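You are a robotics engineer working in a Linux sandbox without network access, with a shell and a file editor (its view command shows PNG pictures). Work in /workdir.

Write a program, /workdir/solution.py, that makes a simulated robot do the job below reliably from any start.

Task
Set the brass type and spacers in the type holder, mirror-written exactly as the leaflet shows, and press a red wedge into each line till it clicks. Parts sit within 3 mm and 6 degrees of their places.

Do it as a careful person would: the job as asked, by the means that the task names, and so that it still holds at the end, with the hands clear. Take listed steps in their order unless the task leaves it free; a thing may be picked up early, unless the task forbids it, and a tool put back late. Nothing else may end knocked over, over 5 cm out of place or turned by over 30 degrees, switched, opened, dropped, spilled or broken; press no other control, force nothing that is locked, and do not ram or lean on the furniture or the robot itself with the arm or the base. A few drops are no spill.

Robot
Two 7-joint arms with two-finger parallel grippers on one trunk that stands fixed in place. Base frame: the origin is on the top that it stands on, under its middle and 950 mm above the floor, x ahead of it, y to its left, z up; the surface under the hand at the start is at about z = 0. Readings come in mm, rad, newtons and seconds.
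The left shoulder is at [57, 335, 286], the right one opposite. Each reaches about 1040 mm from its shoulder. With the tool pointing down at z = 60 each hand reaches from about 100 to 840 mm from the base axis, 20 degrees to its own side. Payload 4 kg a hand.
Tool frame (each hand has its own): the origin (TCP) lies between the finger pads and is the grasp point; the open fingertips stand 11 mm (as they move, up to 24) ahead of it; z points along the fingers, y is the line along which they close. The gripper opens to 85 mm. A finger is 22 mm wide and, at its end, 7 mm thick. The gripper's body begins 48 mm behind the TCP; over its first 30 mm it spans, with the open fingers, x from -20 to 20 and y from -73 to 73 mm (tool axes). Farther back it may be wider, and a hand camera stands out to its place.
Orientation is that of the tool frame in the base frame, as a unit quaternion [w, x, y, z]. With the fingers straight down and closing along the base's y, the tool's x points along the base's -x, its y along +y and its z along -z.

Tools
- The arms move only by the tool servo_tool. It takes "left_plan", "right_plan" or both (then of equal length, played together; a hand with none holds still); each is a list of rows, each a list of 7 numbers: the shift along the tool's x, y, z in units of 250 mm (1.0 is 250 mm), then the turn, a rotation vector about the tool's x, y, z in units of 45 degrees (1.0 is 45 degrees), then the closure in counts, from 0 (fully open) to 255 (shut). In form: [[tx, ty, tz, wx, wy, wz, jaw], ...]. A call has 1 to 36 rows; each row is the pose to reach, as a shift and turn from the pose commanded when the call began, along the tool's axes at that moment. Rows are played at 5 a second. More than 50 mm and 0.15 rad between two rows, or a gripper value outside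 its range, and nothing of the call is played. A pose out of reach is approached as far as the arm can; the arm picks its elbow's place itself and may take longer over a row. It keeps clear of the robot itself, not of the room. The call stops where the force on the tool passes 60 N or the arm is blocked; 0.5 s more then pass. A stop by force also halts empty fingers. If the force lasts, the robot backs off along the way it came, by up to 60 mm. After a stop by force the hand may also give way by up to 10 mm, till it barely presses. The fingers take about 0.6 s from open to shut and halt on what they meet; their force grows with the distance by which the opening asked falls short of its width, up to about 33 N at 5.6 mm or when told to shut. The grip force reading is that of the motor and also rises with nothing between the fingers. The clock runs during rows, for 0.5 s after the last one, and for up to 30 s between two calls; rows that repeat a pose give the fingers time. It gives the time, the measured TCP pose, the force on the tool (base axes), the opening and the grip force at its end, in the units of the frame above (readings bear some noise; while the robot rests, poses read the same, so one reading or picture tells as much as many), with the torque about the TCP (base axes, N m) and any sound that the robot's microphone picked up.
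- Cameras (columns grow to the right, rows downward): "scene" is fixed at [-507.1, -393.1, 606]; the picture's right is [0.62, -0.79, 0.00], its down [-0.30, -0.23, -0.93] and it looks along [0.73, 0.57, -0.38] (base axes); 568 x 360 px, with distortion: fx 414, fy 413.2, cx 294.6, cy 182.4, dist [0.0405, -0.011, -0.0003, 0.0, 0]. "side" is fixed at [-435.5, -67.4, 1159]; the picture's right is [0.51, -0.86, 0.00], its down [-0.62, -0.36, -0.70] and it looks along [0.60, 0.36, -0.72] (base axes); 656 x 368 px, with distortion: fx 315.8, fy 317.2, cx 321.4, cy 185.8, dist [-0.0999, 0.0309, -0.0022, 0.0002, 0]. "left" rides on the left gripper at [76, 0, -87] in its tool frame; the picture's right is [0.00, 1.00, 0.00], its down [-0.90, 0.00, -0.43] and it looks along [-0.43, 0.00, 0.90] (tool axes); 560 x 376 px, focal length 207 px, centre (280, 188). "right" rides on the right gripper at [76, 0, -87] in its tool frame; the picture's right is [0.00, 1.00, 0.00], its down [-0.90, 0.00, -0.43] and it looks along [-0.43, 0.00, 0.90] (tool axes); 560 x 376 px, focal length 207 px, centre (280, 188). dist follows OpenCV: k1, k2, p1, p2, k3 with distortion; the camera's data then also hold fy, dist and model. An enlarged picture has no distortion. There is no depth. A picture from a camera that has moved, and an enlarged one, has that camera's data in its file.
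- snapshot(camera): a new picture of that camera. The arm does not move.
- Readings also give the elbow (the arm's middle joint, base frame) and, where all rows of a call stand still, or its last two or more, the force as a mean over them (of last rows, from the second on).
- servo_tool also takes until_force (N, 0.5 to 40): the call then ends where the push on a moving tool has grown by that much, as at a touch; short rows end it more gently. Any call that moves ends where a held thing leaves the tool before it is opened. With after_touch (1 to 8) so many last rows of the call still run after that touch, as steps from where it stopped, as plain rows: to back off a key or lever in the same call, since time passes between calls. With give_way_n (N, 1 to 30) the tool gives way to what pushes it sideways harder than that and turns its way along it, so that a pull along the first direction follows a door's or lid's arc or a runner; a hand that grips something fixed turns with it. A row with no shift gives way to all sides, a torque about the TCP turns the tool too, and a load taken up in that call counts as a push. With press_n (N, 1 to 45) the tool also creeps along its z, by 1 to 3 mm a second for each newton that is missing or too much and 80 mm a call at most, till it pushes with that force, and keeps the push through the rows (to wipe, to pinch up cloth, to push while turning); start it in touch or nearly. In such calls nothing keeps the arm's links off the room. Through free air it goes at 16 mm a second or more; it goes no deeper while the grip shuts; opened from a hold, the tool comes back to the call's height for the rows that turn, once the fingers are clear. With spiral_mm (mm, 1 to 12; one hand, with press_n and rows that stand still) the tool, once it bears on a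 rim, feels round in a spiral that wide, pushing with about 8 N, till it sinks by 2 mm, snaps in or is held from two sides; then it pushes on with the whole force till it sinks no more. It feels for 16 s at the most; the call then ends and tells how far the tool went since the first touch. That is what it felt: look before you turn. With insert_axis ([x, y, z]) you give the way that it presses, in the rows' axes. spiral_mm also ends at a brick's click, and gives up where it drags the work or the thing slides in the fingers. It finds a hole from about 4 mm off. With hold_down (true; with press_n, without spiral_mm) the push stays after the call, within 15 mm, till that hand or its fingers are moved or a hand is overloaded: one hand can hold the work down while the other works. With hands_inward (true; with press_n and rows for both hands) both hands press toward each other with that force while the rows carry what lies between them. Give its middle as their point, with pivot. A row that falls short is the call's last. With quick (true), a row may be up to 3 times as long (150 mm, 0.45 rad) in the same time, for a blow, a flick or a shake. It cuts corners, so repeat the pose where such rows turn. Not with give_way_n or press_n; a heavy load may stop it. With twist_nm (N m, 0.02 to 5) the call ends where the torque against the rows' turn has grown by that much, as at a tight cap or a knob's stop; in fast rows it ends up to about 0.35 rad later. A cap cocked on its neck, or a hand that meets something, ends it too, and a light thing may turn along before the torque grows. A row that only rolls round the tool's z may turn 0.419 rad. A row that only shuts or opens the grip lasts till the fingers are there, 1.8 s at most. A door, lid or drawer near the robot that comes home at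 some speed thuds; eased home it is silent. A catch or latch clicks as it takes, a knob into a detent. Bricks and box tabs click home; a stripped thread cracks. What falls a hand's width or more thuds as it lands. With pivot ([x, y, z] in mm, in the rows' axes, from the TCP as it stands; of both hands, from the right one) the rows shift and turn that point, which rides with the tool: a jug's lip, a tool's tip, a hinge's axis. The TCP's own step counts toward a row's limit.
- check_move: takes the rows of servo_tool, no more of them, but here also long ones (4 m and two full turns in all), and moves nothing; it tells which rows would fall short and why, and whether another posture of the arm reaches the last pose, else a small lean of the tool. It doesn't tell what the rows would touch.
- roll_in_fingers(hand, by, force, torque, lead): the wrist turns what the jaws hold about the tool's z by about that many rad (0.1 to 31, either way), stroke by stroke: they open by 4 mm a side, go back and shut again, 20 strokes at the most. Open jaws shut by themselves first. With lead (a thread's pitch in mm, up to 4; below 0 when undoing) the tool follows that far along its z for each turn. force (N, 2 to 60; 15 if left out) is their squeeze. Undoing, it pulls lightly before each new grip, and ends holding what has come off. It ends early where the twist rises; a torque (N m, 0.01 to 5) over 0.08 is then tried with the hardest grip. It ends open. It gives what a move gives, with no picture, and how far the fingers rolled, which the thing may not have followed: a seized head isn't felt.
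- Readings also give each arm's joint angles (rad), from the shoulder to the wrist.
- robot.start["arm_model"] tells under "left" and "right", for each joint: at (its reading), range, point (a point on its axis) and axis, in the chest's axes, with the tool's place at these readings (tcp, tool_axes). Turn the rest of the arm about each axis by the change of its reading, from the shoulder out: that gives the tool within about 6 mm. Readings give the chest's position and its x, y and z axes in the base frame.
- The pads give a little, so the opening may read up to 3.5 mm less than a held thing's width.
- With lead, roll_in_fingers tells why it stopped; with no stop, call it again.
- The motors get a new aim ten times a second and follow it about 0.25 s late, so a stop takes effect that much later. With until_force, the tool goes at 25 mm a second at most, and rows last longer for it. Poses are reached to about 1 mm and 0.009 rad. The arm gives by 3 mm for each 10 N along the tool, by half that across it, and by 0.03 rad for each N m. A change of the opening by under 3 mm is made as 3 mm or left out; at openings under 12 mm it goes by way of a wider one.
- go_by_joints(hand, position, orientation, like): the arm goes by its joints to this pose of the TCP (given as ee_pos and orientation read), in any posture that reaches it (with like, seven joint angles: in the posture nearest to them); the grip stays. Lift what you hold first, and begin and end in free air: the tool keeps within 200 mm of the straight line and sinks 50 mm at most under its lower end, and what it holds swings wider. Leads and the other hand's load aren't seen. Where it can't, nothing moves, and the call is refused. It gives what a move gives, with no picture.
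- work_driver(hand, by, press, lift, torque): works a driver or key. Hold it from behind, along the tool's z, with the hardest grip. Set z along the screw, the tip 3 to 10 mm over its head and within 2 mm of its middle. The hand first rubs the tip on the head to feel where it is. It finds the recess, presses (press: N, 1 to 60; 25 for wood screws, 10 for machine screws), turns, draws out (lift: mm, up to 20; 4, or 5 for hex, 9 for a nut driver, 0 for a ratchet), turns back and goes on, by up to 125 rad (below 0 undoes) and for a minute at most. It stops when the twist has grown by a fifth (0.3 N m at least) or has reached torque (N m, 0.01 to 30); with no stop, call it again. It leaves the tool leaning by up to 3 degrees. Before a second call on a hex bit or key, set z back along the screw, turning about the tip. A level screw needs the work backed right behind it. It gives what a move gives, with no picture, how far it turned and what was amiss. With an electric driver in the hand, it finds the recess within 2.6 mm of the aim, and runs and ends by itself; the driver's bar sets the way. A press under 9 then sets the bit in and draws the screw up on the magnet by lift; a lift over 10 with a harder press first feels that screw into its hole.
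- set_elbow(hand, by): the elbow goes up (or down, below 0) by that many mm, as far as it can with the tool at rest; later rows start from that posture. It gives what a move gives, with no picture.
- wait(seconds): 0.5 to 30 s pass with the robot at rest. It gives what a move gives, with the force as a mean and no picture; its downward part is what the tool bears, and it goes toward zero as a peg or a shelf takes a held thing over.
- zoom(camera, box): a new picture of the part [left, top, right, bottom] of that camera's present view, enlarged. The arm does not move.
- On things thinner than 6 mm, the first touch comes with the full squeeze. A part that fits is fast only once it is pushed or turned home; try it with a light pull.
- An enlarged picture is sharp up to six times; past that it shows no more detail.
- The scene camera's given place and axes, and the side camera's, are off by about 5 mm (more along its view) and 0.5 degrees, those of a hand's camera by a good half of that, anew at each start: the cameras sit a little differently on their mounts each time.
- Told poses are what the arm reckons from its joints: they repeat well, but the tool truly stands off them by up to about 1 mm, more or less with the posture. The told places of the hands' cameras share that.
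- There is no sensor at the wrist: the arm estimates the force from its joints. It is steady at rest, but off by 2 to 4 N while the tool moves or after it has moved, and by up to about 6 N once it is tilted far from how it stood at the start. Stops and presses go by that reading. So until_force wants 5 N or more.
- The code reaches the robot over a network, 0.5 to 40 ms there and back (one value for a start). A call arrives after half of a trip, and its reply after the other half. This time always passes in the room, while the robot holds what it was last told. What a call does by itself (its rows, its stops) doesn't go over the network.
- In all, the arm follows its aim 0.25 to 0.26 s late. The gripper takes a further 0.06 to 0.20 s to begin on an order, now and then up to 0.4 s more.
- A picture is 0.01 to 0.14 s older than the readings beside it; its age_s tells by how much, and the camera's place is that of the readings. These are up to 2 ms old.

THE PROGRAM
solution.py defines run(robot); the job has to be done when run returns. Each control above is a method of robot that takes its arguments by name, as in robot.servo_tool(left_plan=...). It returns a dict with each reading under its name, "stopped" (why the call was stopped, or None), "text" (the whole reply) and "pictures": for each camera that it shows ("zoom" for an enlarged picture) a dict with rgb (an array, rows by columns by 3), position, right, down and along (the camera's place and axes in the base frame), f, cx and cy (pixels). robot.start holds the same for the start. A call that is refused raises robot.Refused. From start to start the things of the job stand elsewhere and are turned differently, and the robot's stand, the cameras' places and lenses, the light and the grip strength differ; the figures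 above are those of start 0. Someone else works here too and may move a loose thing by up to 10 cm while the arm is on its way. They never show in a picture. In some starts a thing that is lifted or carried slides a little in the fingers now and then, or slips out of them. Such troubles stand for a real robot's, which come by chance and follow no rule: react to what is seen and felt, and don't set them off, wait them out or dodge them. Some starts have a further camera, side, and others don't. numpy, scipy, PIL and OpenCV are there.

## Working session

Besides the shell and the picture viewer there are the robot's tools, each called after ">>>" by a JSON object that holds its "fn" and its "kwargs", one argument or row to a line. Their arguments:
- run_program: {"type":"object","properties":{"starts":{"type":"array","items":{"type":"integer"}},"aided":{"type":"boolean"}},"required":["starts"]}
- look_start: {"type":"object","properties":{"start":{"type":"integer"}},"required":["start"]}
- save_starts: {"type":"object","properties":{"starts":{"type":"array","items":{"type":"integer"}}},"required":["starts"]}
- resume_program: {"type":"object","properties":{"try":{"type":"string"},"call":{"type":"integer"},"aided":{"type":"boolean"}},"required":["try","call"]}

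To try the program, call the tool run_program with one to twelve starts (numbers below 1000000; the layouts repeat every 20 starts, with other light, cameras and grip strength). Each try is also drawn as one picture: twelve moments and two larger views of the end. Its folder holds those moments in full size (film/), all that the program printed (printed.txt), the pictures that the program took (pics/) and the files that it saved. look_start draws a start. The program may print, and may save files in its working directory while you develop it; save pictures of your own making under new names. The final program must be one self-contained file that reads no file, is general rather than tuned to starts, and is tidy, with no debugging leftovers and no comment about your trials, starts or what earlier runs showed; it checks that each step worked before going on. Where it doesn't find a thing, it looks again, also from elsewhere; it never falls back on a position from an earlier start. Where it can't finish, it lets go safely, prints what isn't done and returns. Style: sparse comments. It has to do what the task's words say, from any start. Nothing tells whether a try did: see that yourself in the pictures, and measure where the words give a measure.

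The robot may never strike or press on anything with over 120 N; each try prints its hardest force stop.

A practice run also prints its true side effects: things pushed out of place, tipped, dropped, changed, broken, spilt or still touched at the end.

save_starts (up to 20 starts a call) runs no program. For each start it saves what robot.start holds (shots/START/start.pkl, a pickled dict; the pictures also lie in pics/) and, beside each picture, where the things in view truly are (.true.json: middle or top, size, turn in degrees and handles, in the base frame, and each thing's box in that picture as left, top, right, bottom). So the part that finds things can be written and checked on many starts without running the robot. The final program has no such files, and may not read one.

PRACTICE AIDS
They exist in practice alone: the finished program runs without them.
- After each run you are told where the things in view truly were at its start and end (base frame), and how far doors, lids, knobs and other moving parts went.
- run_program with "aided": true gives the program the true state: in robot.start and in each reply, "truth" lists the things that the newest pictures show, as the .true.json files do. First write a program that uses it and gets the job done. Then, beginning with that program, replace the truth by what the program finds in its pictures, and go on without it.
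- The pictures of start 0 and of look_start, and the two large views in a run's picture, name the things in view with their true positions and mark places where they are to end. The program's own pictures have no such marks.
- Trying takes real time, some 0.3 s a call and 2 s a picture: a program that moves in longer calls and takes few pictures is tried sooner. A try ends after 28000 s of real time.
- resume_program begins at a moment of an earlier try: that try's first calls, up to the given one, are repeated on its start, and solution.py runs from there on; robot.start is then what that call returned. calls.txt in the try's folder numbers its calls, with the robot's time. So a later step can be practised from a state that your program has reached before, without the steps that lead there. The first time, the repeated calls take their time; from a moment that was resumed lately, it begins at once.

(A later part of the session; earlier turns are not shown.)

```bash
cd /workdir; cat dev/p2.py; sed -n 42,125p dev/p0.py
```

```text
PATCH = grid(np.arange(-15, 16) * 0.7, np.arange(-15, 16) * 0.7)


def letter_patterns():
    keys, golds, faces = [], [], []
    for name in LETTERS:
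        shape = SHAPES[name]
        ink = cv2.GaussianBlur(shape.ink.astype(np.float32), (0, 0), 5)
        for angle in range(0, 360, 10):
            spots = (PATCH @ about(EZ, angle)).reshape(-1, 3)
            face = (np.abs(spots[:, 0]) < shape.half[0] - 0.3) & (np.abs(spots[:, 1]) < 9.8)
            col, row = np.clip(spots[:, :2] * 10 + 150.5, 0, 299).astype(int).T
            keys.append((shape, angle))
            golds.append(unit(face * (ink[row, col][face].mean() - ink[row, col])))
            faces.append(face)
    return keys, np.float32(golds).T, np.float32(faces).T


PATTERNS = letter_patterns()


def read_letters(views, frame):
    """The likeliest letters whose raised faces lie in the frame's plane, near its origin."""
    keys, golds, faces = PATTERNS
    steps = np.arange(-21, 22) * 0.7
    points = frame(grid(steps, steps))
    patches = [view.sample(view.rgb, points) @ np.float32([1, 0, -0.8])
               for view in views if view.sees(points[6::30, 6::30]).all()]
    if not patches:
        return []
    patch = np.mean([p / (p.std() + 5) for p in patches], 0)
    windows = np.lib.stride_tricks.sliding_window_view(patch, PATCH.shape[:2]).reshape(169, -1)
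    spread = np.sqrt(np.maximum(windows ** 2 @ faces - (windows @ faces) ** 2 / faces.sum(0), 1))
    likeness = windows @ golds / spread
    guesses, best = [], likeness.max(0)
    for k in np.argsort(-best)[:12]:
        (shape, angle), at = keys[k], likeness[:, k].argmax()
        if best[k] > max(0.62, best.max() - 0.08) and all(g.shape is not shape for g in guesses):
            middle = [0.7 * (at % 13 - 6), 0.7 * (at // 13 - 6), -RELIEF - shape.half[2]]
            guesses.append(Piece(shape, frame * Pose(middle, about(EZ, angle))))
    return guesses[:2]


def postures(colour):
    """Each way in which a piece of this colour can stand square to a frame, and its half sizes."""
    for shape in SHAPES.values():
        seen = set()
        for R in QUARTER_TURNS if shape.colour == colour else ():
            key = R.tobytes() if shape.glyph else frozenset(map(tuple, np.round(shape.corners @ R.T, 2)))
            if key not in seen:
                seen.add(key)
                yield shape, R, np.abs(R) @ shape.half


POSTURES = {colour: list(postures(colour)) for colour in ("brass", "grey", "red")}


def off_support(spot, screens):
    """How far a height is from the table, the tray's floor or the top of a box near that spot."""
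    tops = [pose.p[2] + half[2] for pose, half in screens if (np.abs(pose.inv()(spot)) < half + 10)[:2].all()]
    return min(abs(spot[2] - z) for z in (0, TRAY_FLOOR, *tops))


def merit(piece, screens=()):
    habit = 6 * (piece.shape.colour == "grey" and abs(piece.pose.R[2, 2]) > 0.72)
    afloat = off_support(np.r_[piece.pose.p[:2], piece.bottom], screens)
    return piece.score + habit - 8 * max(0.0, afloat - 0.8)


def blocks_under(frame, width, colour, screens):
    """Pieces that could have this blank rectangle as their top."""
    afloat = {}

    def misfit(half):
        if half[2] not in afloat:
            afloat[half[2]] = off_support(frame.p - 2 * half[2] * EZ, screens)
        return abs(2 * half[0] - width) + abs(2 * half[1] - BODY) + 0.7 * afloat[half[2]]

    ranked = sorted((p for p in POSTURES[colour] if not p[0].glyph or p[1][2, 2] < 1), key=lambda p: misfit(p[2]))
    count, limit = {"red": (12, 9), "brass": (1, 6), "grey": (2, 6)}[colour]
    return [Piece(shape, frame * Pose(-half[2] * EZ, R)) for shape, R, half in ranked[:count] if misfit(half) < limit]


def identify(piece, views, screens=()):
    """The best of the pieces and postures that fill about the same box."""
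    R = squared(piece.pose.R)
    own = np.abs(R.T @ piece.pose.R) @ piece.shape.half
    top = Pose(piece.pose.p + R[:, 2] * own[2], R)
    rivals = [Piece(shape, top * Pose(-half[2] * EZ, Q)).judge(views, screens)
              for shape, Q, half in POSTURES[piece.shape.colour]
              if (np.abs(half - own) < [0.8, 0.8, 1.1]).all() and not (piece.standing and piece.shape.glyph and Q[2, 2] < 1)]
    rivals.sort(key=lambda rival: -merit(rival, screens))
    rivals = [rival.fit(views, (1.0, 0.6, 0.5), screens) for rival in rivals[:6]]
    best = max([piece] * (piece.name in SHAPES) + rivals, key=lambda rival: merit(rival, screens))
    best.pose.R, best.views = max(best.pose.R @ best.shape.twins, key=lambda R: R[2, 2]), views
    return best


def overlap(a, b):
    """How deep two boxes reach into each other; below zero, about the gap between them."""
    (A, ha), (B, hb) = a, b
    axes = np.vstack([A.R.T, B.R.T, np.cross(A.R.T[:, None], B.R.T[None]).reshape(9, 3)])
    axes = unit(axes[np.linalg.norm(axes, axis=1) > 0.05])
    return (np.abs(axes @ A.R) @ ha + np.abs(axes @ B.R) @ hb - np.abs(axes @ (A.p - B.p))).min()


def best_of(guesses, views, screens):
    free = (g for g in guesses if all(overlap(g.box, box) < 2 for box in screens))
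    piece = max(free, key=lambda g: merit(g, screens), default=None)
    if piece and piece.match > 0.38 and min(piece.score, merit(piece, screens)) > 8:
        return identify(piece, views, screens)


def piece_under(views, frame, width, screens):
    views = [view for view in views if view.sees(frame.p)]
    colour = colour_at(views, frame(grid([-2, 0, 2], [-6, -3, 0, 3, 6]).reshape(-1, 3)))
    guesses = read_letters(views, frame * Pose(0.5 * RELIEF * EZ))
    if colour != "black":
        guesses += blocks_under(frame, width, colour, screens)
    return best_of([g.fit(views, (2.0, 1.2, 0.8), screens) for g in guesses], views, screens)


def box_turns():
    """Orientations that cover every way in which a box can lie."""
    turns = []
    for lean in np.linspace(0, 90, 8):
        span = 180 if lean == 90 else 360
        for way in np.linspace(0, span, max(1, round(span * np.sin(np.radians(lean)) / 13)), endpoint=False):
            turns += [about(about(EZ, way) @ EX, lean) @ about(EZ, yaw) for yaw in np.arange(14) * 180 / 14]
    return np.array(turns)


TURNS = box_turns()
BLANKS = [Shape("blank", "red", 12, 21.3), SHAPES["thin"], SHAPES["wide"], *(Shape("blank", "brass", w, 21.5) for w in (9, 14, 18))]


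def hunt(views, shape, spot, known):
    """Likely poses of a box of the shape's size that lies any way near the spot."""
    step, bins, reach, radius = 1.25, 12, 20, 17
    rank = np.arange(-reach - radius, reach + radius + 0.1, 0.5) * step
    near = np.arange(-15, 15.1, 1.5)
    places = np.vstack([grid(spot[0] + near, spot[1] + near, z).reshape(-1, 3) for z in spot[2] + near[2:-2] if z > 3])
    corners = shape.half * [[x, y, z] for x in (-1, 1) for y in (-1, 1) for z in (-1, 1)]
    points, along, lengths = strokes([(a, b) for a in corners for b in corners if (a < b).sum() == (a != b).sum() == 1], 5)
    sides = np.sign(points) * (np.abs(points) > shape.half - 1e-6)
    total = np.zeros((len(TURNS), len(places)), np.float32)
    for view in views:
        depth, axis = np.linalg.norm(spot - view.pose.p), unit(spot - view.pose.p)
        right = unit(np.cross(view.pose.R[:, 1], axis))
        frame = Pose(spot, np.c_[right, np.cross(axis, right), axis])

        def cells(local, limit, size=step):
            spots = np.round(local[..., :2] * depth / (depth + local[..., 2:]) / size).astype(int)
            return np.moveaxis(spots.clip(-limit, limit) + limit, -1, 0)[::-1]

        field, explained = ridges(view, frame(grid(rank, rank)))[..., :2], np.zeros((len(rank),) * 2, np.uint8)
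        for piece in known:
            edges = piece.pose(piece.shape.outline(piece.pose.inv()(view.pose.p))[0])
            explained[tuple(cells(frame.inv()(edges), len(rank) // 2, step / 2))] = 1
        field *= 1 - cv2.dilate(explained, np.ones((3, 3)))[..., None]
        maps = [np.clip(-field @ np.float32([np.cos(a), np.sin(a)]), 0, 0.8) for a in np.arange(bins) * 2 * np.pi / bins]
        maps = np.array([cv2.GaussianBlur(cv2.dilate(m, np.ones((3, 3))), (0, 0), 1.5)[::2, ::2] for m in maps])
        windows = np.lib.stride_tricks.sliding_window_view(maps - 0.5 * maps.mean(0), (2 * reach + 1,) * 2, (1, 2))
        R = TURNS.transpose(0, 2, 1) @ frame.R
        (row, col), way = cells(points @ R, radius), along @ R
        kind = np.round(np.arctan2(way[..., 1], way[..., 0]) * bins / np.pi).astype(int) % bins
        weight = np.float32((sides * R[:, None, :, 2] < -0.05).any(2) * lengths * np.linalg.norm(way[..., :2], axis=2))
        score = sum(windows[kind[:, i], row[:, i], col[:, i]] * weight[:, i, None, None] for i in range(len(points)))
        row, col = cells(frame.inv()(places), reach)
        for part in np.array_split(np.arange(len(TURNS)), 10):
            total[part] += score[part][:, row, col] / weight[part].sum(1, keepdims=True)
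    found = []
    for k in np.argsort(-total.max(1))[:200]:
        pose = Pose(places[total[k].argmax()], TURNS[k])
        if len(found) < 8 and all(np.linalg.norm(pose.p - other.p) > 4 or np.abs(np.diag(pose.R.T @ other.R)).min() < 0.96
                                  for other in found):
            found.append(pose)
    return found


def tumbled_piece(views, spot, known, screens):
    """A piece that lies near the spot at any slant."""
    views = sorted((view for view in views if view.sees(spot)), key=lambda view: view.pixel_size(spot))[:5]
    colour = colour_at(views, spot + grid([-4, 0, 4], [-4, 0, 4]).reshape(-1, 3))
    blanks = {"red": BLANKS[:1], "grey": BLANKS[1:3]}.get(colour, BLANKS[2:]) if len(views) > 1 else []
    blocks = [Piece(blank, pose).fit(views, (2.5, 1.8, 1.2, 0.8), screens)
              for blank in blanks for pose in hunt(views, blank, spot, known)]
    guesses = []
    for block in sorted(blocks, key=lambda block: -merit(block, screens))[:2]:
        colour = colour_at(views, block.pose(grid([-2, 0, 2], [-3, 0, 3]).reshape(-1, 3)))
        if colour == "red":
            poses = [(shape, block.pose * Pose(R=Q)) for shape, Q, _ in POSTURES[colour]]
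        elif colour == "grey" or block.name == "wide":
            poses = [(SHAPES[name], block.pose * Pose(R=about(EX, roll))) for name in ("wide", "thin") for roll in (0, 90)]
        else:
            poses = [(Shape("blank", "brass", width, 21.5), block.pose) for width in (8.8, 13, 14.5, 16, 17.5, 19)]
        guesses += [Piece(shape, pose).fit(views, (2.0, 1.2, 0.8, 0.6), screens) for shape, pose in poses if colour != "black"]
    return best_of(guesses, views, screens)


def in_the_fingers(piece, view, hand):
    """Refits a held piece; mostly it has stayed or sunk straight down, seldom it has been twisted."""
    def best(guesses, play):
        fits = (Piece(piece.shape, guess).fit([view], (2, 1.2, 0.8, 0.6), play=play, axes=hand.R) for guess in guesses)
        return max(fits, key=lambda fit: fit.match - 0.02 * np.linalg.norm(fit.pose.p - piece.pose.p))

    seen = best([piece.pose.moved(-depth * EZ) for depth in np.arange(0, 11, 2.5)], GRIPPED)
    if seen.match < 0.55:
        twists = product((0, -4, 4), (0, 4, 8), np.radians([0, -12, 12, -26, 26]))
        twisted = best([piece.pose.moved(hand.R @ [x, 0, z], turn * hand.R[:, 1]) for x, z, turn in twists], PINCHED)
        seen = twisted if twisted.match > seen.match + 0.25 else seen
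    # One view tells little about a shift along the line of sight.
    slide, ray = seen.pose.p - piece.pose.p, unit(piece.pose.p - view.pose.p)
    if abs(slide @ ray) < 2 or abs(unit(slide) @ ray) > 0.98:
        seen.pose = seen.pose.moved(-(slide @ ray) * ray)
    return seen


def apart(pieces, screens=()):
    kept = []
    for piece in sorted(pieces, key=lambda piece: -merit(piece, screens) - 10 * piece.sure):
        if all(overlap(piece.box, other.box) < 2 for other in kept):
            kept.append(piece)
    return kept


def outside(points, boxes, margin):
    keep = np.ones(len(points), bool)
    for pose, half in boxes:
        keep &= (np.abs(pose.inv()(points)) > half + margin).any(1)
    return keep


def corners_in(points, ways):
    """For each edge point, how much edge crosses its direction nearby."""
    pairs = cKDTree(points * [1, 1, 1.3]).query_pairs(9, output_type="ndarray")
    across = np.sum(ways[pairs[:, 0]] * ways[pairs[:, 1]], 1) < -0.5
    return np.bincount(pairs[across].ravel(), minlength=len(points))


def find_pieces(views, centre, half, fixed=(), known=(), hints=(), top=37):
    """The pieces that the views show on a patch of the table, and edge points of other things."""
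    screens = [box for thing in fixed for box in thing.boxes]
    slices, found = Slices(views, centre, half), list(known)
    faces, (points, ways) = slices.faces(np.arange(7.5, top, 1.5)), slices.cloud()
    del slices
    for _, frame, width in faces:
        fresh = all(not p.clear or np.linalg.norm(p.pose.p[:2] - frame.p[:2]) > 11 for p in found)
        if fresh and outside(frame.p[None], screens, 3)[0] and off_support(frame.p - 17 * EZ, screens) < 12:
            found += filter(None, [piece_under(views, frame, width, screens)])
    found = apart(found, screens)
    clear = [piece for piece in found if piece.clear]
    solid = [(p.pose, p.shape.half + [0, 0, 20 * p.upright]) for p in clear]
    left = outside(points, [*solid, *screens], 3.5) & (points[:, 2] > 17)
    left &= (points[:, 2] < 38) | (points[:, 2] < top) & ~outside(points, screens, [10, 10, 30])
    spots, weights, hints = points[left], corners_in(points[left], ways[left]), list(hints)
    while len(spots) and weights.max() > 7:
        near = np.linalg.norm(spots[:, :2] - spots[weights.argmax(), :2], axis=1) < 24
        hints.append(np.average(spots[near], 0, weights[near] + 1) - 6 * EZ)
        spots, weights = spots[~near], weights[~near]
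    for spot in hints:
        if all(not p.clear or np.linalg.norm(p.pose.p[:2] - spot[:2]) > 9 for p in found):
            piece = tumbled_piece(views, spot, [*clear, *fixed], screens)
            found += [piece] if piece and merit(piece, screens) > 16 else []
    return apart(found, screens), (points, ways)
BODY, RELIEF, TRAY_FLOOR = 21.0, 1.9, 9.0

EX, EY, EZ = np.eye(3)
QUARTER_TURNS = np.round(Rotation.create_group("O").as_matrix())


def unit(v):
    v = np.asarray(v, float)
    return v / (np.linalg.norm(v, axis=-1, keepdims=True) + 1e-12)


def spin(vector):
    return Rotation.from_rotvec(vector).as_matrix()


def about(axis, degrees):
    return spin(unit(axis) * np.radians(degrees))


def turn_of(R):
    return Rotation.from_matrix(R).as_rotvec()


def squared(R):
    """The same box's axes, renamed so that z points up most."""
    return max(R @ QUARTER_TURNS, key=lambda Q: Q[2, 2])


def angle_of(R):
    return np.degrees(np.linalg.norm(turn_of(R)))


def wrap(degrees):
    return (degrees + 180) % 360 - 180


def bearing(v):
    return np.degrees(np.arctan2(v[1], v[0]))


def grid(xs, ys, z=0.0):
    x, y = np.meshgrid(xs, ys)
    return np.dstack([x, y, np.full(x.shape, float(z))])


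class Pose:
    def __init__(self, p=(0, 0, 0), R=np.eye(3)):
        self.p, self.R = np.array(p, float), np.array(R, float)

    def __call__(self, points):
        return np.asarray(points, float) @ self.R.T + self.p

    def __mul__(self, other):
        return Pose(self(other.p), self.R @ other.R)

    def inv(self):
        return Pose(-self.R.T @ self.p, self.R.T)

    def moved(self, shift, turn=(0, 0, 0)):
        return Pose(self.p + shift, spin(turn) @ self.R)

    @property
    def yaw(self):
        return bearing(self.R[:, 1]) - 90


def strokes(segments, spacing, inset=0.0):
    """Points along (start, end) segments, their directions and the length that each stands for."""
    points, along, lengths = [], [], []
    for a, b in np.asarray(segments, float):
        length = np.linalg.norm(b - a) - 2 * inset
        n = max(1, round(length / spacing))
        points.append(a + (inset + (np.arange(n)[:, None] + 0.5) / n * length) * unit(b - a))
        along += [unit(b - a)] * n
        lengths += [length / n] * n
    return np.vstack(points), np.array(along), np.array(lengths)


def loop(corners):
    return list(zip(corners, np.roll(corners, -1, 0)))


def rectangle(x0, x1, y0, y1, z):
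    return np.array([(x0, y0, z), (x1, y0, z), (x1, y1, z), (x0, y1, z)], float)
```

```bash
cd /workdir; cat dev/p1.py; cat lib.py; cat t26.py
```

```text
# ---------------------------------------------------------------- seeing

LOOSE, RESTING = (10, 10, 5, 0.15, 0.15, 0.3), (10, 10, 0.03, 3e-4, 3e-4, 0.3)
GRIPPED, PINCHED = (1, 0.4, 3, 0.003, 0.03, 0.003), (3, 0.4, 3, 0.003, 0.1, 0.003)


class View:
    """A hand camera's picture; mount is the camera's true pose in its told frame."""

    def __init__(self, picture, mount, balance=1.0):
        axes = np.stack([picture[k] for k in ("right", "down", "along")], 1)
        self.told = Pose(picture["position"], Rotation.from_matrix(axes).as_matrix())
        self.pose = self.told * mount
        self.f, self.centre = picture["f"], np.array([picture["cx"], picture["cy"]]) - 0.5
        self.rgb = cv2.GaussianBlur((picture["rgb"] * balance).astype(np.float32), (0, 0), 0.7)
        r, g, b = np.moveaxis(self.rgb, -1, 0)
        chroma = [cv2.GaussianBlur(c, (0, 0), 0.7) for c in (1.8 * (r - g), 1.2 * (g - b))]
        self.tone = np.dstack([0.35 * r + 0.5 * g + 0.15 * b + 20] + chroma)
        self.size = np.array(self.rgb.shape[1::-1])
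        self.screens = []

    def pixels(self, points):
        q = (points - self.pose.p) @ self.pose.R
        return self.centre + self.f * q[..., :2] / np.maximum(q[..., 2:], 1.0)

    def pixel_size(self, point):
        return float((point - self.pose.p) @ self.pose.R[:, 2]) / self.f

    def sees(self, points, screens=()):
        uv = self.pixels(points)
        seen = np.all((uv > 2) & (uv < self.size - 3), -1)
        for pose, half in (*self.screens, *screens):
            eye = (self.pose.p - pose.p) @ pose.R
            rays = (points - self.pose.p) @ pose.R + 1e-9
            a, b = (-half - eye) / rays, (half - eye) / rays
            enter, leave = np.minimum(a, b).max(-1), np.maximum(a, b).min(-1)
            seen &= (enter > leave) | (enter > 0.995)
        return seen

    def sample(self, image, points):
        uv = self.pixels(points).astype(np.float32)
        return cv2.remap(image, uv[..., 0], uv[..., 1], cv2.INTER_LINEAR, borderMode=cv2.BORDER_REPLICATE)

    def find_edges(self, points, along, dark, reach):
        """For each model point: its search direction, the offset (mm) of the edge seen, its strength."""
        normal = unit(np.cross(along, points - self.pose.p))
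        pixel = self.pixel_size(points.mean(0))
        step = max(pixel / 2, reach / 10)
        gap = max(1, round(pixel / step))
        count = int(reach / step) + gap + 2
        offsets = np.arange(-count, count + 1) * step
        band = points[:, None] + offsets[:, None] * normal[:, None]
        profile = sum(self.sample(self.tone, band + k * along[:, None]) for k in (-0.4, 0, 0.4))
        change = (profile[:, 2 * gap:] - profile[:, :-2 * gap]) / profile[..., :1].mean(1, keepdims=True)
        offsets = offsets[gap:-gap]
        side = np.sign(np.sum(normal * dark, 1))[:, None]
        darkening = -side * (change[..., 0] + 0.3 * change[..., 2])
        strength = np.where(side == 0, np.linalg.norm(change, axis=2), np.maximum(darkening, 0))
        inner = strength[:, 1:-1]
        peaks = (inner >= strength[:, :-2]) & (inner > strength[:, 2:])
        merit = peaks * inner / (inner + 0.15) * np.exp(-(offsets[1:-1] / reach) ** 2)
        k, i = merit.argmax(1) + 1, np.arange(len(points))
        a, b, c = strength[i, k - 1], strength[i, k], strength[i, k + 1]
        offset = offsets[k] + step * np.clip(0.5 * (a - c) / np.minimum(a - 2 * b + c, -1e-6), -0.5, 0.5)
        return normal, offset, b * peaks[i, k - 1]


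class Shape:
    """A kind of piece about its body's middle: x along the line, y the letter's up, z its face."""

    def __init__(self, name, colour, width, height, glyph="", foot=None):
        self.name, self.colour = name, colour
        self.half = x, y, z = np.array([width, BODY, height]) / 2
        self.boxes = [(Pose(), self.half)]
        rings = [rectangle(-x, x, -y, y, z), rectangle(-x, x, -y, y, -z)]
        if foot:
            rings[1:] = rectangle(-x, x, -y, y, foot[2] - z), rectangle(-foot[0], foot[0], -foot[1], foot[1], -z)
        self.corners = np.vstack(rings)
        edges = loop(rings[0]) + loop(rings[-1]) + [e for a, b in zip(rings, rings[1:]) for e in zip(a, b)]
        edges += loop(rings[1])[1::2] if foot else []
        self.edges = strokes(edges, 1.5, 0.4)
        planes = ConvexHull(self.corners).equations
        self.normals = planes[:, :3]
        self.borders = np.abs(self.edges[0] @ planes[:, :3].T + planes[:, 3]) < 1e-6
        self.skin = np.vstack([self.edges[0][::2], *(grid(np.linspace(-x, x, 5), np.linspace(-y, y, 5), k * z).reshape(-1, 3)
                                                    for k in (0, 1))])
        flips = [np.eye(3), np.diag([-1, -1, 1]), np.diag([1, -1, -1]), np.diag([-1, 1, -1])]
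        self.twins = flips if colour == "grey" else flips[:2 if name in ("O", "I", "N", "wedge") else 1]
        self.glyph = None
        if glyph:
            loops = [np.array([(*map(int, v.split(",")), 10 * z) for v in part.split()]) / 10
                     for part in glyph.split("/")]
            self.glyph = strokes([e for corners in loops for e in loop(corners)], 1.5)
            self.ink = cv2.fillPoly(np.zeros((300, 300), np.uint8),
                                    [np.int32(c[:, :2] * 10 + 150.5) for c in loops], 1)
            self.face = grid(np.arange(0.4 - x, x - 0.3, 0.5), np.arange(-9, 9.1, 0.5), z).reshape(-1, 3)
            self.corners = np.vstack([self.corners, loops[0] + RELIEF * EZ])
            self.skin = np.vstack([self.skin, self.glyph[0][::2] + RELIEF * EZ])

    def behind_ink(self, points, eye):
        """Whether the raised letter lies between points on the face and the eye."""
        rays = eye - points
        rise = self.half[2] + RELIEF - points[:, 2:]
        spots = points + np.array([0, 0.33, 0.67, 1])[:, None, None] * rays * rise / np.maximum(rays[:, 2:], 5)
        col, row = np.moveaxis(np.clip(spots[..., :2] * 10 + 150.5, 0, 299).astype(int), -1, 0)
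        return self.ink[row, col].any(0)

    def outline(self, eye):
        """The edges that show from the eye: points, directions, lengths, dark sides."""
        points, along, lengths = self.edges
        facing = unit(eye - points) @ self.normals.T > 0.04
        show = (facing & self.borders).any(1)
        if self.glyph is None or unit(eye)[2] < 0.35:
            return points[show], along[show], lengths[show], 0 * along[show]
        show &= (points[:, 2] < self.half[2] - 0.1) | ~self.behind_ink(points, eye)
        marks, ways, spans = self.glyph
        dark = np.cross(EZ, ways)
        raised = np.sum(dark * (eye - marks), 1) > 0
        clear = raised | ~self.behind_ink(marks - 0.5 * dark, eye)
        marks = marks + raised[:, None] * RELIEF * EZ
        return (np.vstack([points[show], marks[clear]]), np.vstack([along[show], ways[clear]]),
                np.r_[lengths[show], spans[clear]], np.vstack([0 * along[show], dark[clear]]))


SHAPES = {name: Shape(name, "brass", width, 21.5, glyph) for name, (width, glyph) in LETTERS.items()}
SHAPES.update(wide=Shape("wide", "grey", 26.9, 20), thin=Shape("thin", "grey", 7.7, 20),
              wedge=Shape("wedge", "red", 12.9, 21.3, foot=(3.85, 9.8, 6.9)))


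class Piece:
    def __init__(self, shape, pose):
        self.shape, self.pose = shape, pose
        self.score, self.match, self.views, self.sure = 0.0, 0.0, [], False

    @property
    def name(self):
        return self.shape.name

    @property
    def corners(self):
        return self.pose(self.shape.corners)

    @property
    def box(self):
        return self.pose, self.shape.half

    @property
    def boxes(self):
        return [(self.pose * pose, half) for pose, half in self.shape.boxes]

    @property
    def bottom(self):
        return self.corners[:, 2].min()

    @property
    def clear(self):
        return self.match > 0.58 or self.score > 80

    @property
    def upright(self):
        return self.pose.R[2, 2] > 0.996

    @property
    def standing(self):
        return self.pose.R[2, 2] > 0.72

    @property
    def lean(self):
        return np.degrees(np.arccos(min(1.0, np.abs(self.pose.R[2]).max())))

    def lying_at(self, spot):
        """The pose in which the piece rests on the table at this spot, on the side that is lowest now."""
        up = squared(self.pose.R)[:, 2]
        R = spin(np.arccos(min(1, up[2])) * unit(np.cross(up, EZ))) @ self.pose.R
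        return Pose([*spot[:2], -(self.shape.corners @ R[2]).min()], R)

    def evidence(self, view, reach, screens):
        points, along, lengths, dark = self.shape.outline(self.pose.inv()(view.pose.p))
        points = self.pose(points)
        normal, offset, strength = view.find_edges(points, along @ self.pose.R.T, dark @ self.pose.R.T, reach)
        if self.shape.colour == "grey":
            # Bare steel mirrors what it stands on, so its edges are faint, the low ones most of all.
            strength, lengths = 1.6 * strength, lengths * np.where(points[:, 2] < self.pose.p[2] - 3, 0.5, 1)
        return points, normal, offset, strength / (strength + 0.07), lengths * view.sees(points, screens)

    def fit(self, views, reaches=(3, 2, 1.2, 0.8, 0.6), screens=(), play=LOOSE, axes=np.eye(3)):
        """Draws the pose onto the edges seen; play says how free it is along and about the axes."""
        start, both = self.pose, np.kron(np.eye(2), axes)
        stiffness = both @ np.diag(np.array(play) ** -2.0) @ both.T
        for reach in reaches:
            A, b = stiffness, -stiffness @ np.r_[self.pose.p - start.p, turn_of(self.pose.R @ start.R.T)]
            for view in views:
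                points, normal, offset, clarity, lengths = self.evidence(view, reach, screens)
                weight = lengths * clarity ** 2 / (1 + (2.5 * offset / reach) ** 2) / reach ** 2
                J = np.c_[normal, np.cross(points - self.pose.p, normal)]
                A, b = A + J.T @ (J * weight[:, None]), b + J.T @ (weight * offset)
            step = np.linalg.solve(A, b)
            self.pose = self.pose.moved(step[:3], step[3:])
        return self.judge(views, screens)

    def judge(self, views, screens=(), across=None):
        """Sets match (the share of the outline seen, or of the part across an axis) and score (to rank guesses by)."""
        found = total = ink = 0.0
        for view in views:
            slack = 0.15 + 0.5 * view.pixel_size(self.pose.p)
            _, normal, offset, clarity, lengths = self.evidence(view, 2 * slack, screens)
            if across is not None:
                lengths = 2 * lengths * (np.abs(normal @ across) > 0.5)
            found += lengths @ (clarity * np.exp(-0.5 * (offset / slack) ** 2))
            total += lengths.sum()
            ink += self.ink_score(view, screens)
        self.match = found / max(total, 40.0)
        self.score = (found - 0.3 * total + ink) / max(len(views), 1)
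        return self

    def ink_score(self, view, screens):
        """How well the black in the view agrees with the raised letter."""
        shape, eye = self.shape, self.pose.inv()(view.pose.p)
        if shape.glyph is None:
            return 0.0
        slant = unit(eye - shape.half[2] * EZ)[2]
        if slant < 0.3:
            points = self.pose(shape.face[shape.behind_ink(shape.face, 1e4 * EZ)] + 0.6 * RELIEF * EZ)
            seen = view.sees(points, [(self.pose, shape.half + 0.3), *screens])
            if seen.sum() < 20:
                return 0.0
            red = view.sample(view.rgb, np.vstack([self.pose.p + 5 * unit(view.pose.p - self.pose.p), points[seen]])[None])[0, :, 0]
            return 30 * (np.mean(red[1:] < 0.25 * red[0] + 18) - 0.5) * min(1, 3 * seen.mean())
        points = self.pose(shape.face)
        seen = view.sees(points, screens)
        if seen.mean() < 0.5:
            return 0.0
        black = shape.behind_ink(shape.face, eye)[seen]
        gold = view.sample(view.rgb, points[None, seen])[0] @ [1, 0, -0.8]
        return 200 * slant * (-unit(black - black.mean()) @ unit(gold - gold.mean()) - 0.55)


def colour_at(views, points):
    samples = [view.sample(view.rgb, points[None])[0][view.sees(points)] for view in views]
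    r, g, b = np.vstack(samples + [np.zeros((1, 3))]).mean(0) + 3
    if max(r, g) < 50:
        return "black"
    if r > 2.3 * g:
        return "red"
    return "brass" if r > 1.45 * b or g > max(1.2 * b, 0.93 * r) else "grey"


def ridges(view, points):
    """Edges seen on a level grid of points, as thin lines that hold twice their direction."""
    tone = view.sample(view.tone, points)
    dx, dy = (cv2.Sobel(tone, cv2.CV_32F, k, 1 - k) / (8 * tone[..., :1]) for k in (1, 0))
    field = np.dstack([(dx * dx - dy * dy).sum(2), 2 * (dx * dy).sum(2)])
    energy = cv2.GaussianBlur((dx * dx + dy * dy).sum(2), (0, 0), 1.3)
    seen = cv2.erode(view.sees(points).astype(np.float32), np.ones((5, 5)))
    return np.dstack([field / (1.6 * energy + 0.02 ** 2)[..., None] * seen[..., None], seen])


class Slices:
    """Where the views agree on edges, plane by plane, over a patch of the table."""

    STEP, LEVEL = 0.7, 22.0

    def __init__(self, views, centre, half):
        self.centre, self.half = np.array(centre[:2], float), np.array(half, float)
        self.origin = self.centre - self.half - 30
        points = grid(*(a + np.arange(0, 2 * h + 60, self.STEP) for a, h in zip(self.origin, self.half)), self.LEVEL)
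        self.views = [view for view in views if view.sees(points[::20, ::20]).any()]
        self.maps = [ridges(view, points) for view in self.views]

    def agreement(self, points):
        total = np.zeros(points.shape, np.float32)
        x, y, z = np.moveaxis(points, -1, 0).astype(np.float32)
        for view, edges in zip(self.views, self.maps):
            (ex, ey), ez = ((view.pose.p[:2] - self.origin) / self.STEP).tolist(), float(view.pose.p[2])
            scale = (ez - self.LEVEL) / self.STEP / (ez - z)
            total += cv2.remap(edges, ex + (x - float(view.pose.p[0])) * scale,
                               ey + (y - float(view.pose.p[1])) * scale, cv2.INTER_LINEAR)
        return total[..., :2] / np.maximum(total[..., 2:], np.clip(len(self.views), 1, 3))

    def cloud(self, top=72):
        """Points on the edges of whatever stands here, and twice each edge's direction."""
        xs, ys = (np.arange(c - h, c + h) for c, h in zip(self.centre, self.half))
        found = []
        for z in np.arange(0, top, 2.0):
            plane = grid(xs, ys, z)
            field = self.agreement(plane)
            strength = np.hypot(field[..., 0], field[..., 1])
            merit = strength + 3 * cv2.GaussianBlur(np.maximum(strength - 0.4, 0), (0, 0), 2.5)
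            found.append([a[strength > 0.55] for a in (plane, field, merit)])
        points, ways, merit = map(np.concatenate, zip(*found))
        wins, votes = np.zeros((2, len(points)))
        for view in self.views:
            seen = view.sees(points)
            col, row = np.int32(view.pixels(points[seen]) + 0.5).T
            best = np.zeros(view.size[::-1], np.float32)
            np.maximum.at(best, (row, col), merit[seen])
            wins[seen] += merit[seen] > 0.85 * cv2.dilate(best, np.ones((3, 3)))[row, col]
            votes += seen
        sure = (votes >= 3) & (wins > 0.7 * votes)
        return points[sure], unit(ways[sure])

    def faces(self, heights):
        """Level rectangles with one side as long as a body, best first: (score, pose, width)."""
        nx, ny = (self.half / self.STEP).astype(int)
        plane = grid(np.arange(-nx, nx + 1) * self.STEP, np.arange(-ny, ny + 1) * self.STEP)
        end, spans, found = round(BODY / 2 / self.STEP), np.arange(5, 21), []
        for z in heights:
            frame = Pose([*self.centre, z])
            field = cv2.GaussianBlur(self.agreement(frame(plane)), (0, 0), 0.6)
            for angle in range(0, 180, 6):
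                R = about(EZ, angle)
                mid = (np.abs(R[:2, :2].T) @ [nx, ny]).astype(int) + 22
                across = field @ np.float32([np.cos(np.radians(2 * angle)), np.sin(np.radians(2 * angle))])
                across = cv2.warpAffine(across, np.c_[R[:2, :2].T, mid - R[:2, :2].T @ [nx, ny]], tuple(2 * mid))
                stubs = cv2.blur(across, (9, 1))
                rows, cols = np.nonzero(np.maximum(stubs[:-2 * end], stubs[2 * end:]) < -0.17)
                if not len(rows):
                    continue
                rows, cols = rows[:, None] + end, np.clip(cols[:, None], 21, 2 * mid[0] - 22)
                flanks, run = cv2.blur(across, (1, 2 * end - 3)), np.cumsum(across, 1)
                sides = np.stack([flanks[rows, cols + k] for k in (-spans, spans)] + [
                    (run[rows + k, cols - spans] - run[rows + k, cols + spans - 1]) / (2 * spans - 1) for k in (-end, end)])
                score = 0.6 * sides.mean(0) + 0.4 * sides.min(0)
                best, span = score.max(1), spans[score.argmax(1)]
                for i in np.flatnonzero(best > 0.24):
                    at = R @ [cols[i, 0] - mid[0], rows[i, 0] - mid[1], 0] * self.STEP
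                    found.append((best[i], frame, at, R, 2 * span[i] * self.STEP))
        kept, spots = [], np.zeros((0, 3))
        for score, frame, at, R, width in sorted(found, key=lambda f: -f[0]):
            if not (np.linalg.norm(spots - frame(at), axis=1) < 6).any():
                kept.append((score, frame * Pose(at, R), width))
                spots = np.vstack([spots, frame(at)])
        return kept
import sys,pickle,time,glob,os
os.environ['OPENBLAS_NUM_THREADS']='1'
for f in('p0','p1','p2','p3','p4','p5'):
    if os.path.exists(f'/workdir/dev/{f}.py'): exec(compile(open(f'/workdir/dev/{f}.py').read(),f'dev/{f}.py','exec'))
from mont import mont
cv2.setNumThreads(1)
np.set_printoptions(precision=2,suppress=True,linewidth=220)
def L(f): return pickle.load(open(f,'rb'))
def log(*a): print(*['%.2f'%b if isinstance(b,(float,np.floating)) else b for b in a])
def unpack(raw,mount=None,balance=None):
    if isinstance(raw,list): return [unpack(r,mount,balance) for r in raw]
    v=View(raw['picture'],mount or Pose(*raw['mount']),raw['balance'] if balance is None else balance); v.raw=raw
    v.screens=[(Pose(p,R),h) for p,R,h in raw.get('screens',[])]; return v
def draw(v,things=(),boxes=(),k=1,col=(0,255,0)):
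    I=np.ascontiguousarray(v.raw['picture']['rgb'][...,::-1]); I=cv2.resize(I,None,fx=k,fy=k,interpolation=cv2.INTER_CUBIC)
    for t in things:
        p=t.pose(t.shape.outline(t.pose.inv()(v.pose.p))[0]); p=p[v.sees(p)]
        for u in (v.pixels(p)+.5)*k-.5: cv2.circle(I,tuple(np.int32(u*16)),10,col,-1,cv2.LINE_AA,4)
    for P,h in boxes:
        c=P(np.vstack([rectangle(-h[0],h[0],-h[1],h[1],z) for z in(-h[2],h[2])])); u=np.int32((v.pixels(c)+.5)*k)
        for a,b in [(i,(i+1)%4) for i in range(4)]+[(4+i,4+(i+1)%4) for i in range(4)]+[(i,i+4) for i in range(4)]: cv2.line(I,tuple(u[a]),tuple(u[b]),(255,255,0),1)
    return I
def show(p): return f'{p.name:5s} sc {p.score:4.0f} m {p.match:.2f} at {np.round(p.pose.p,1)} up {np.round(p.pose.R[2],1)} lean {p.lean:.0f} low {p.corners[:,2].min():.1f} yaw {wrap(p.pose.yaw):.0f}'
def sp(P): return f'{np.round(P.p,2)} {np.round(np.degrees(turn_of(P.R)),1)}'
def state(f):
    d=L(f) if isinstance(f,str) else f; g=lambda t: (lambda p:(setattr(p,'score',t[3]),setattr(p,'match',t[4]),setattr(p,'sure',t[5]),p)[-1])(Piece(SHAPES[t[0]],Pose(t[1],t[2])))
    arm=Arm.__new__(Arm); arm.sign=1; arm.shoulder=np.array([57.,335,286])
    S=Scene(arm); S.anchor=d['anchor']; S.holder=Piece(Holder(),Pose(*d['holder'])); S.loose=[g(t) for t in d['loose']]; S.holder.shape.lines=tuple([g(t) for t in l] for l in d['lines']); S.clutter,S.tall=d['clutter'],d['tall']; return S
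def view(d,n): return unpack(L(f'{d}/view{n:04d}.pkl'))
_state0=state
def state(f):
    S=_state0(f)
    for p in S.holder.shape.pieces: p.pose.p[2]=Holder.FLOOR+p.shape.half[2]
    return S
from t24 import *
for run in sys.argv[1:]:
    S=state(glob.glob(f'runs/{run}/state_start*')[0]); out=[]; t=time.time()
    S.loose=[p for p in S.loose if p.score>25]
    for line,names in enumerate(LINES):
      for n in names:
        c=sorted((p for p in S.loose if p.name==n),key=lambda p:(not p.sure,not p.upright,-p.score))
        if c:
            p=c[0]; r=S.plan(p,line)
            if r is None: out.append(n+':NONE'+str([q.name for q in S.neighbours(p)]))
            elif r[2] is not None and p.standing: out.append('%s:stage/%d'%(n,r[1].tilt))
            elif r[1].area<45: out.append('%s:area%.0f'%(n,r[1].area))
            S.loose.remove(p)
        S.holder.shape.add(SHAPES[n],line,S.holder.shape.slot(SHAPES[n],line).p[0])
    print(run[9:],*out,end=' | ',flush=True)
```

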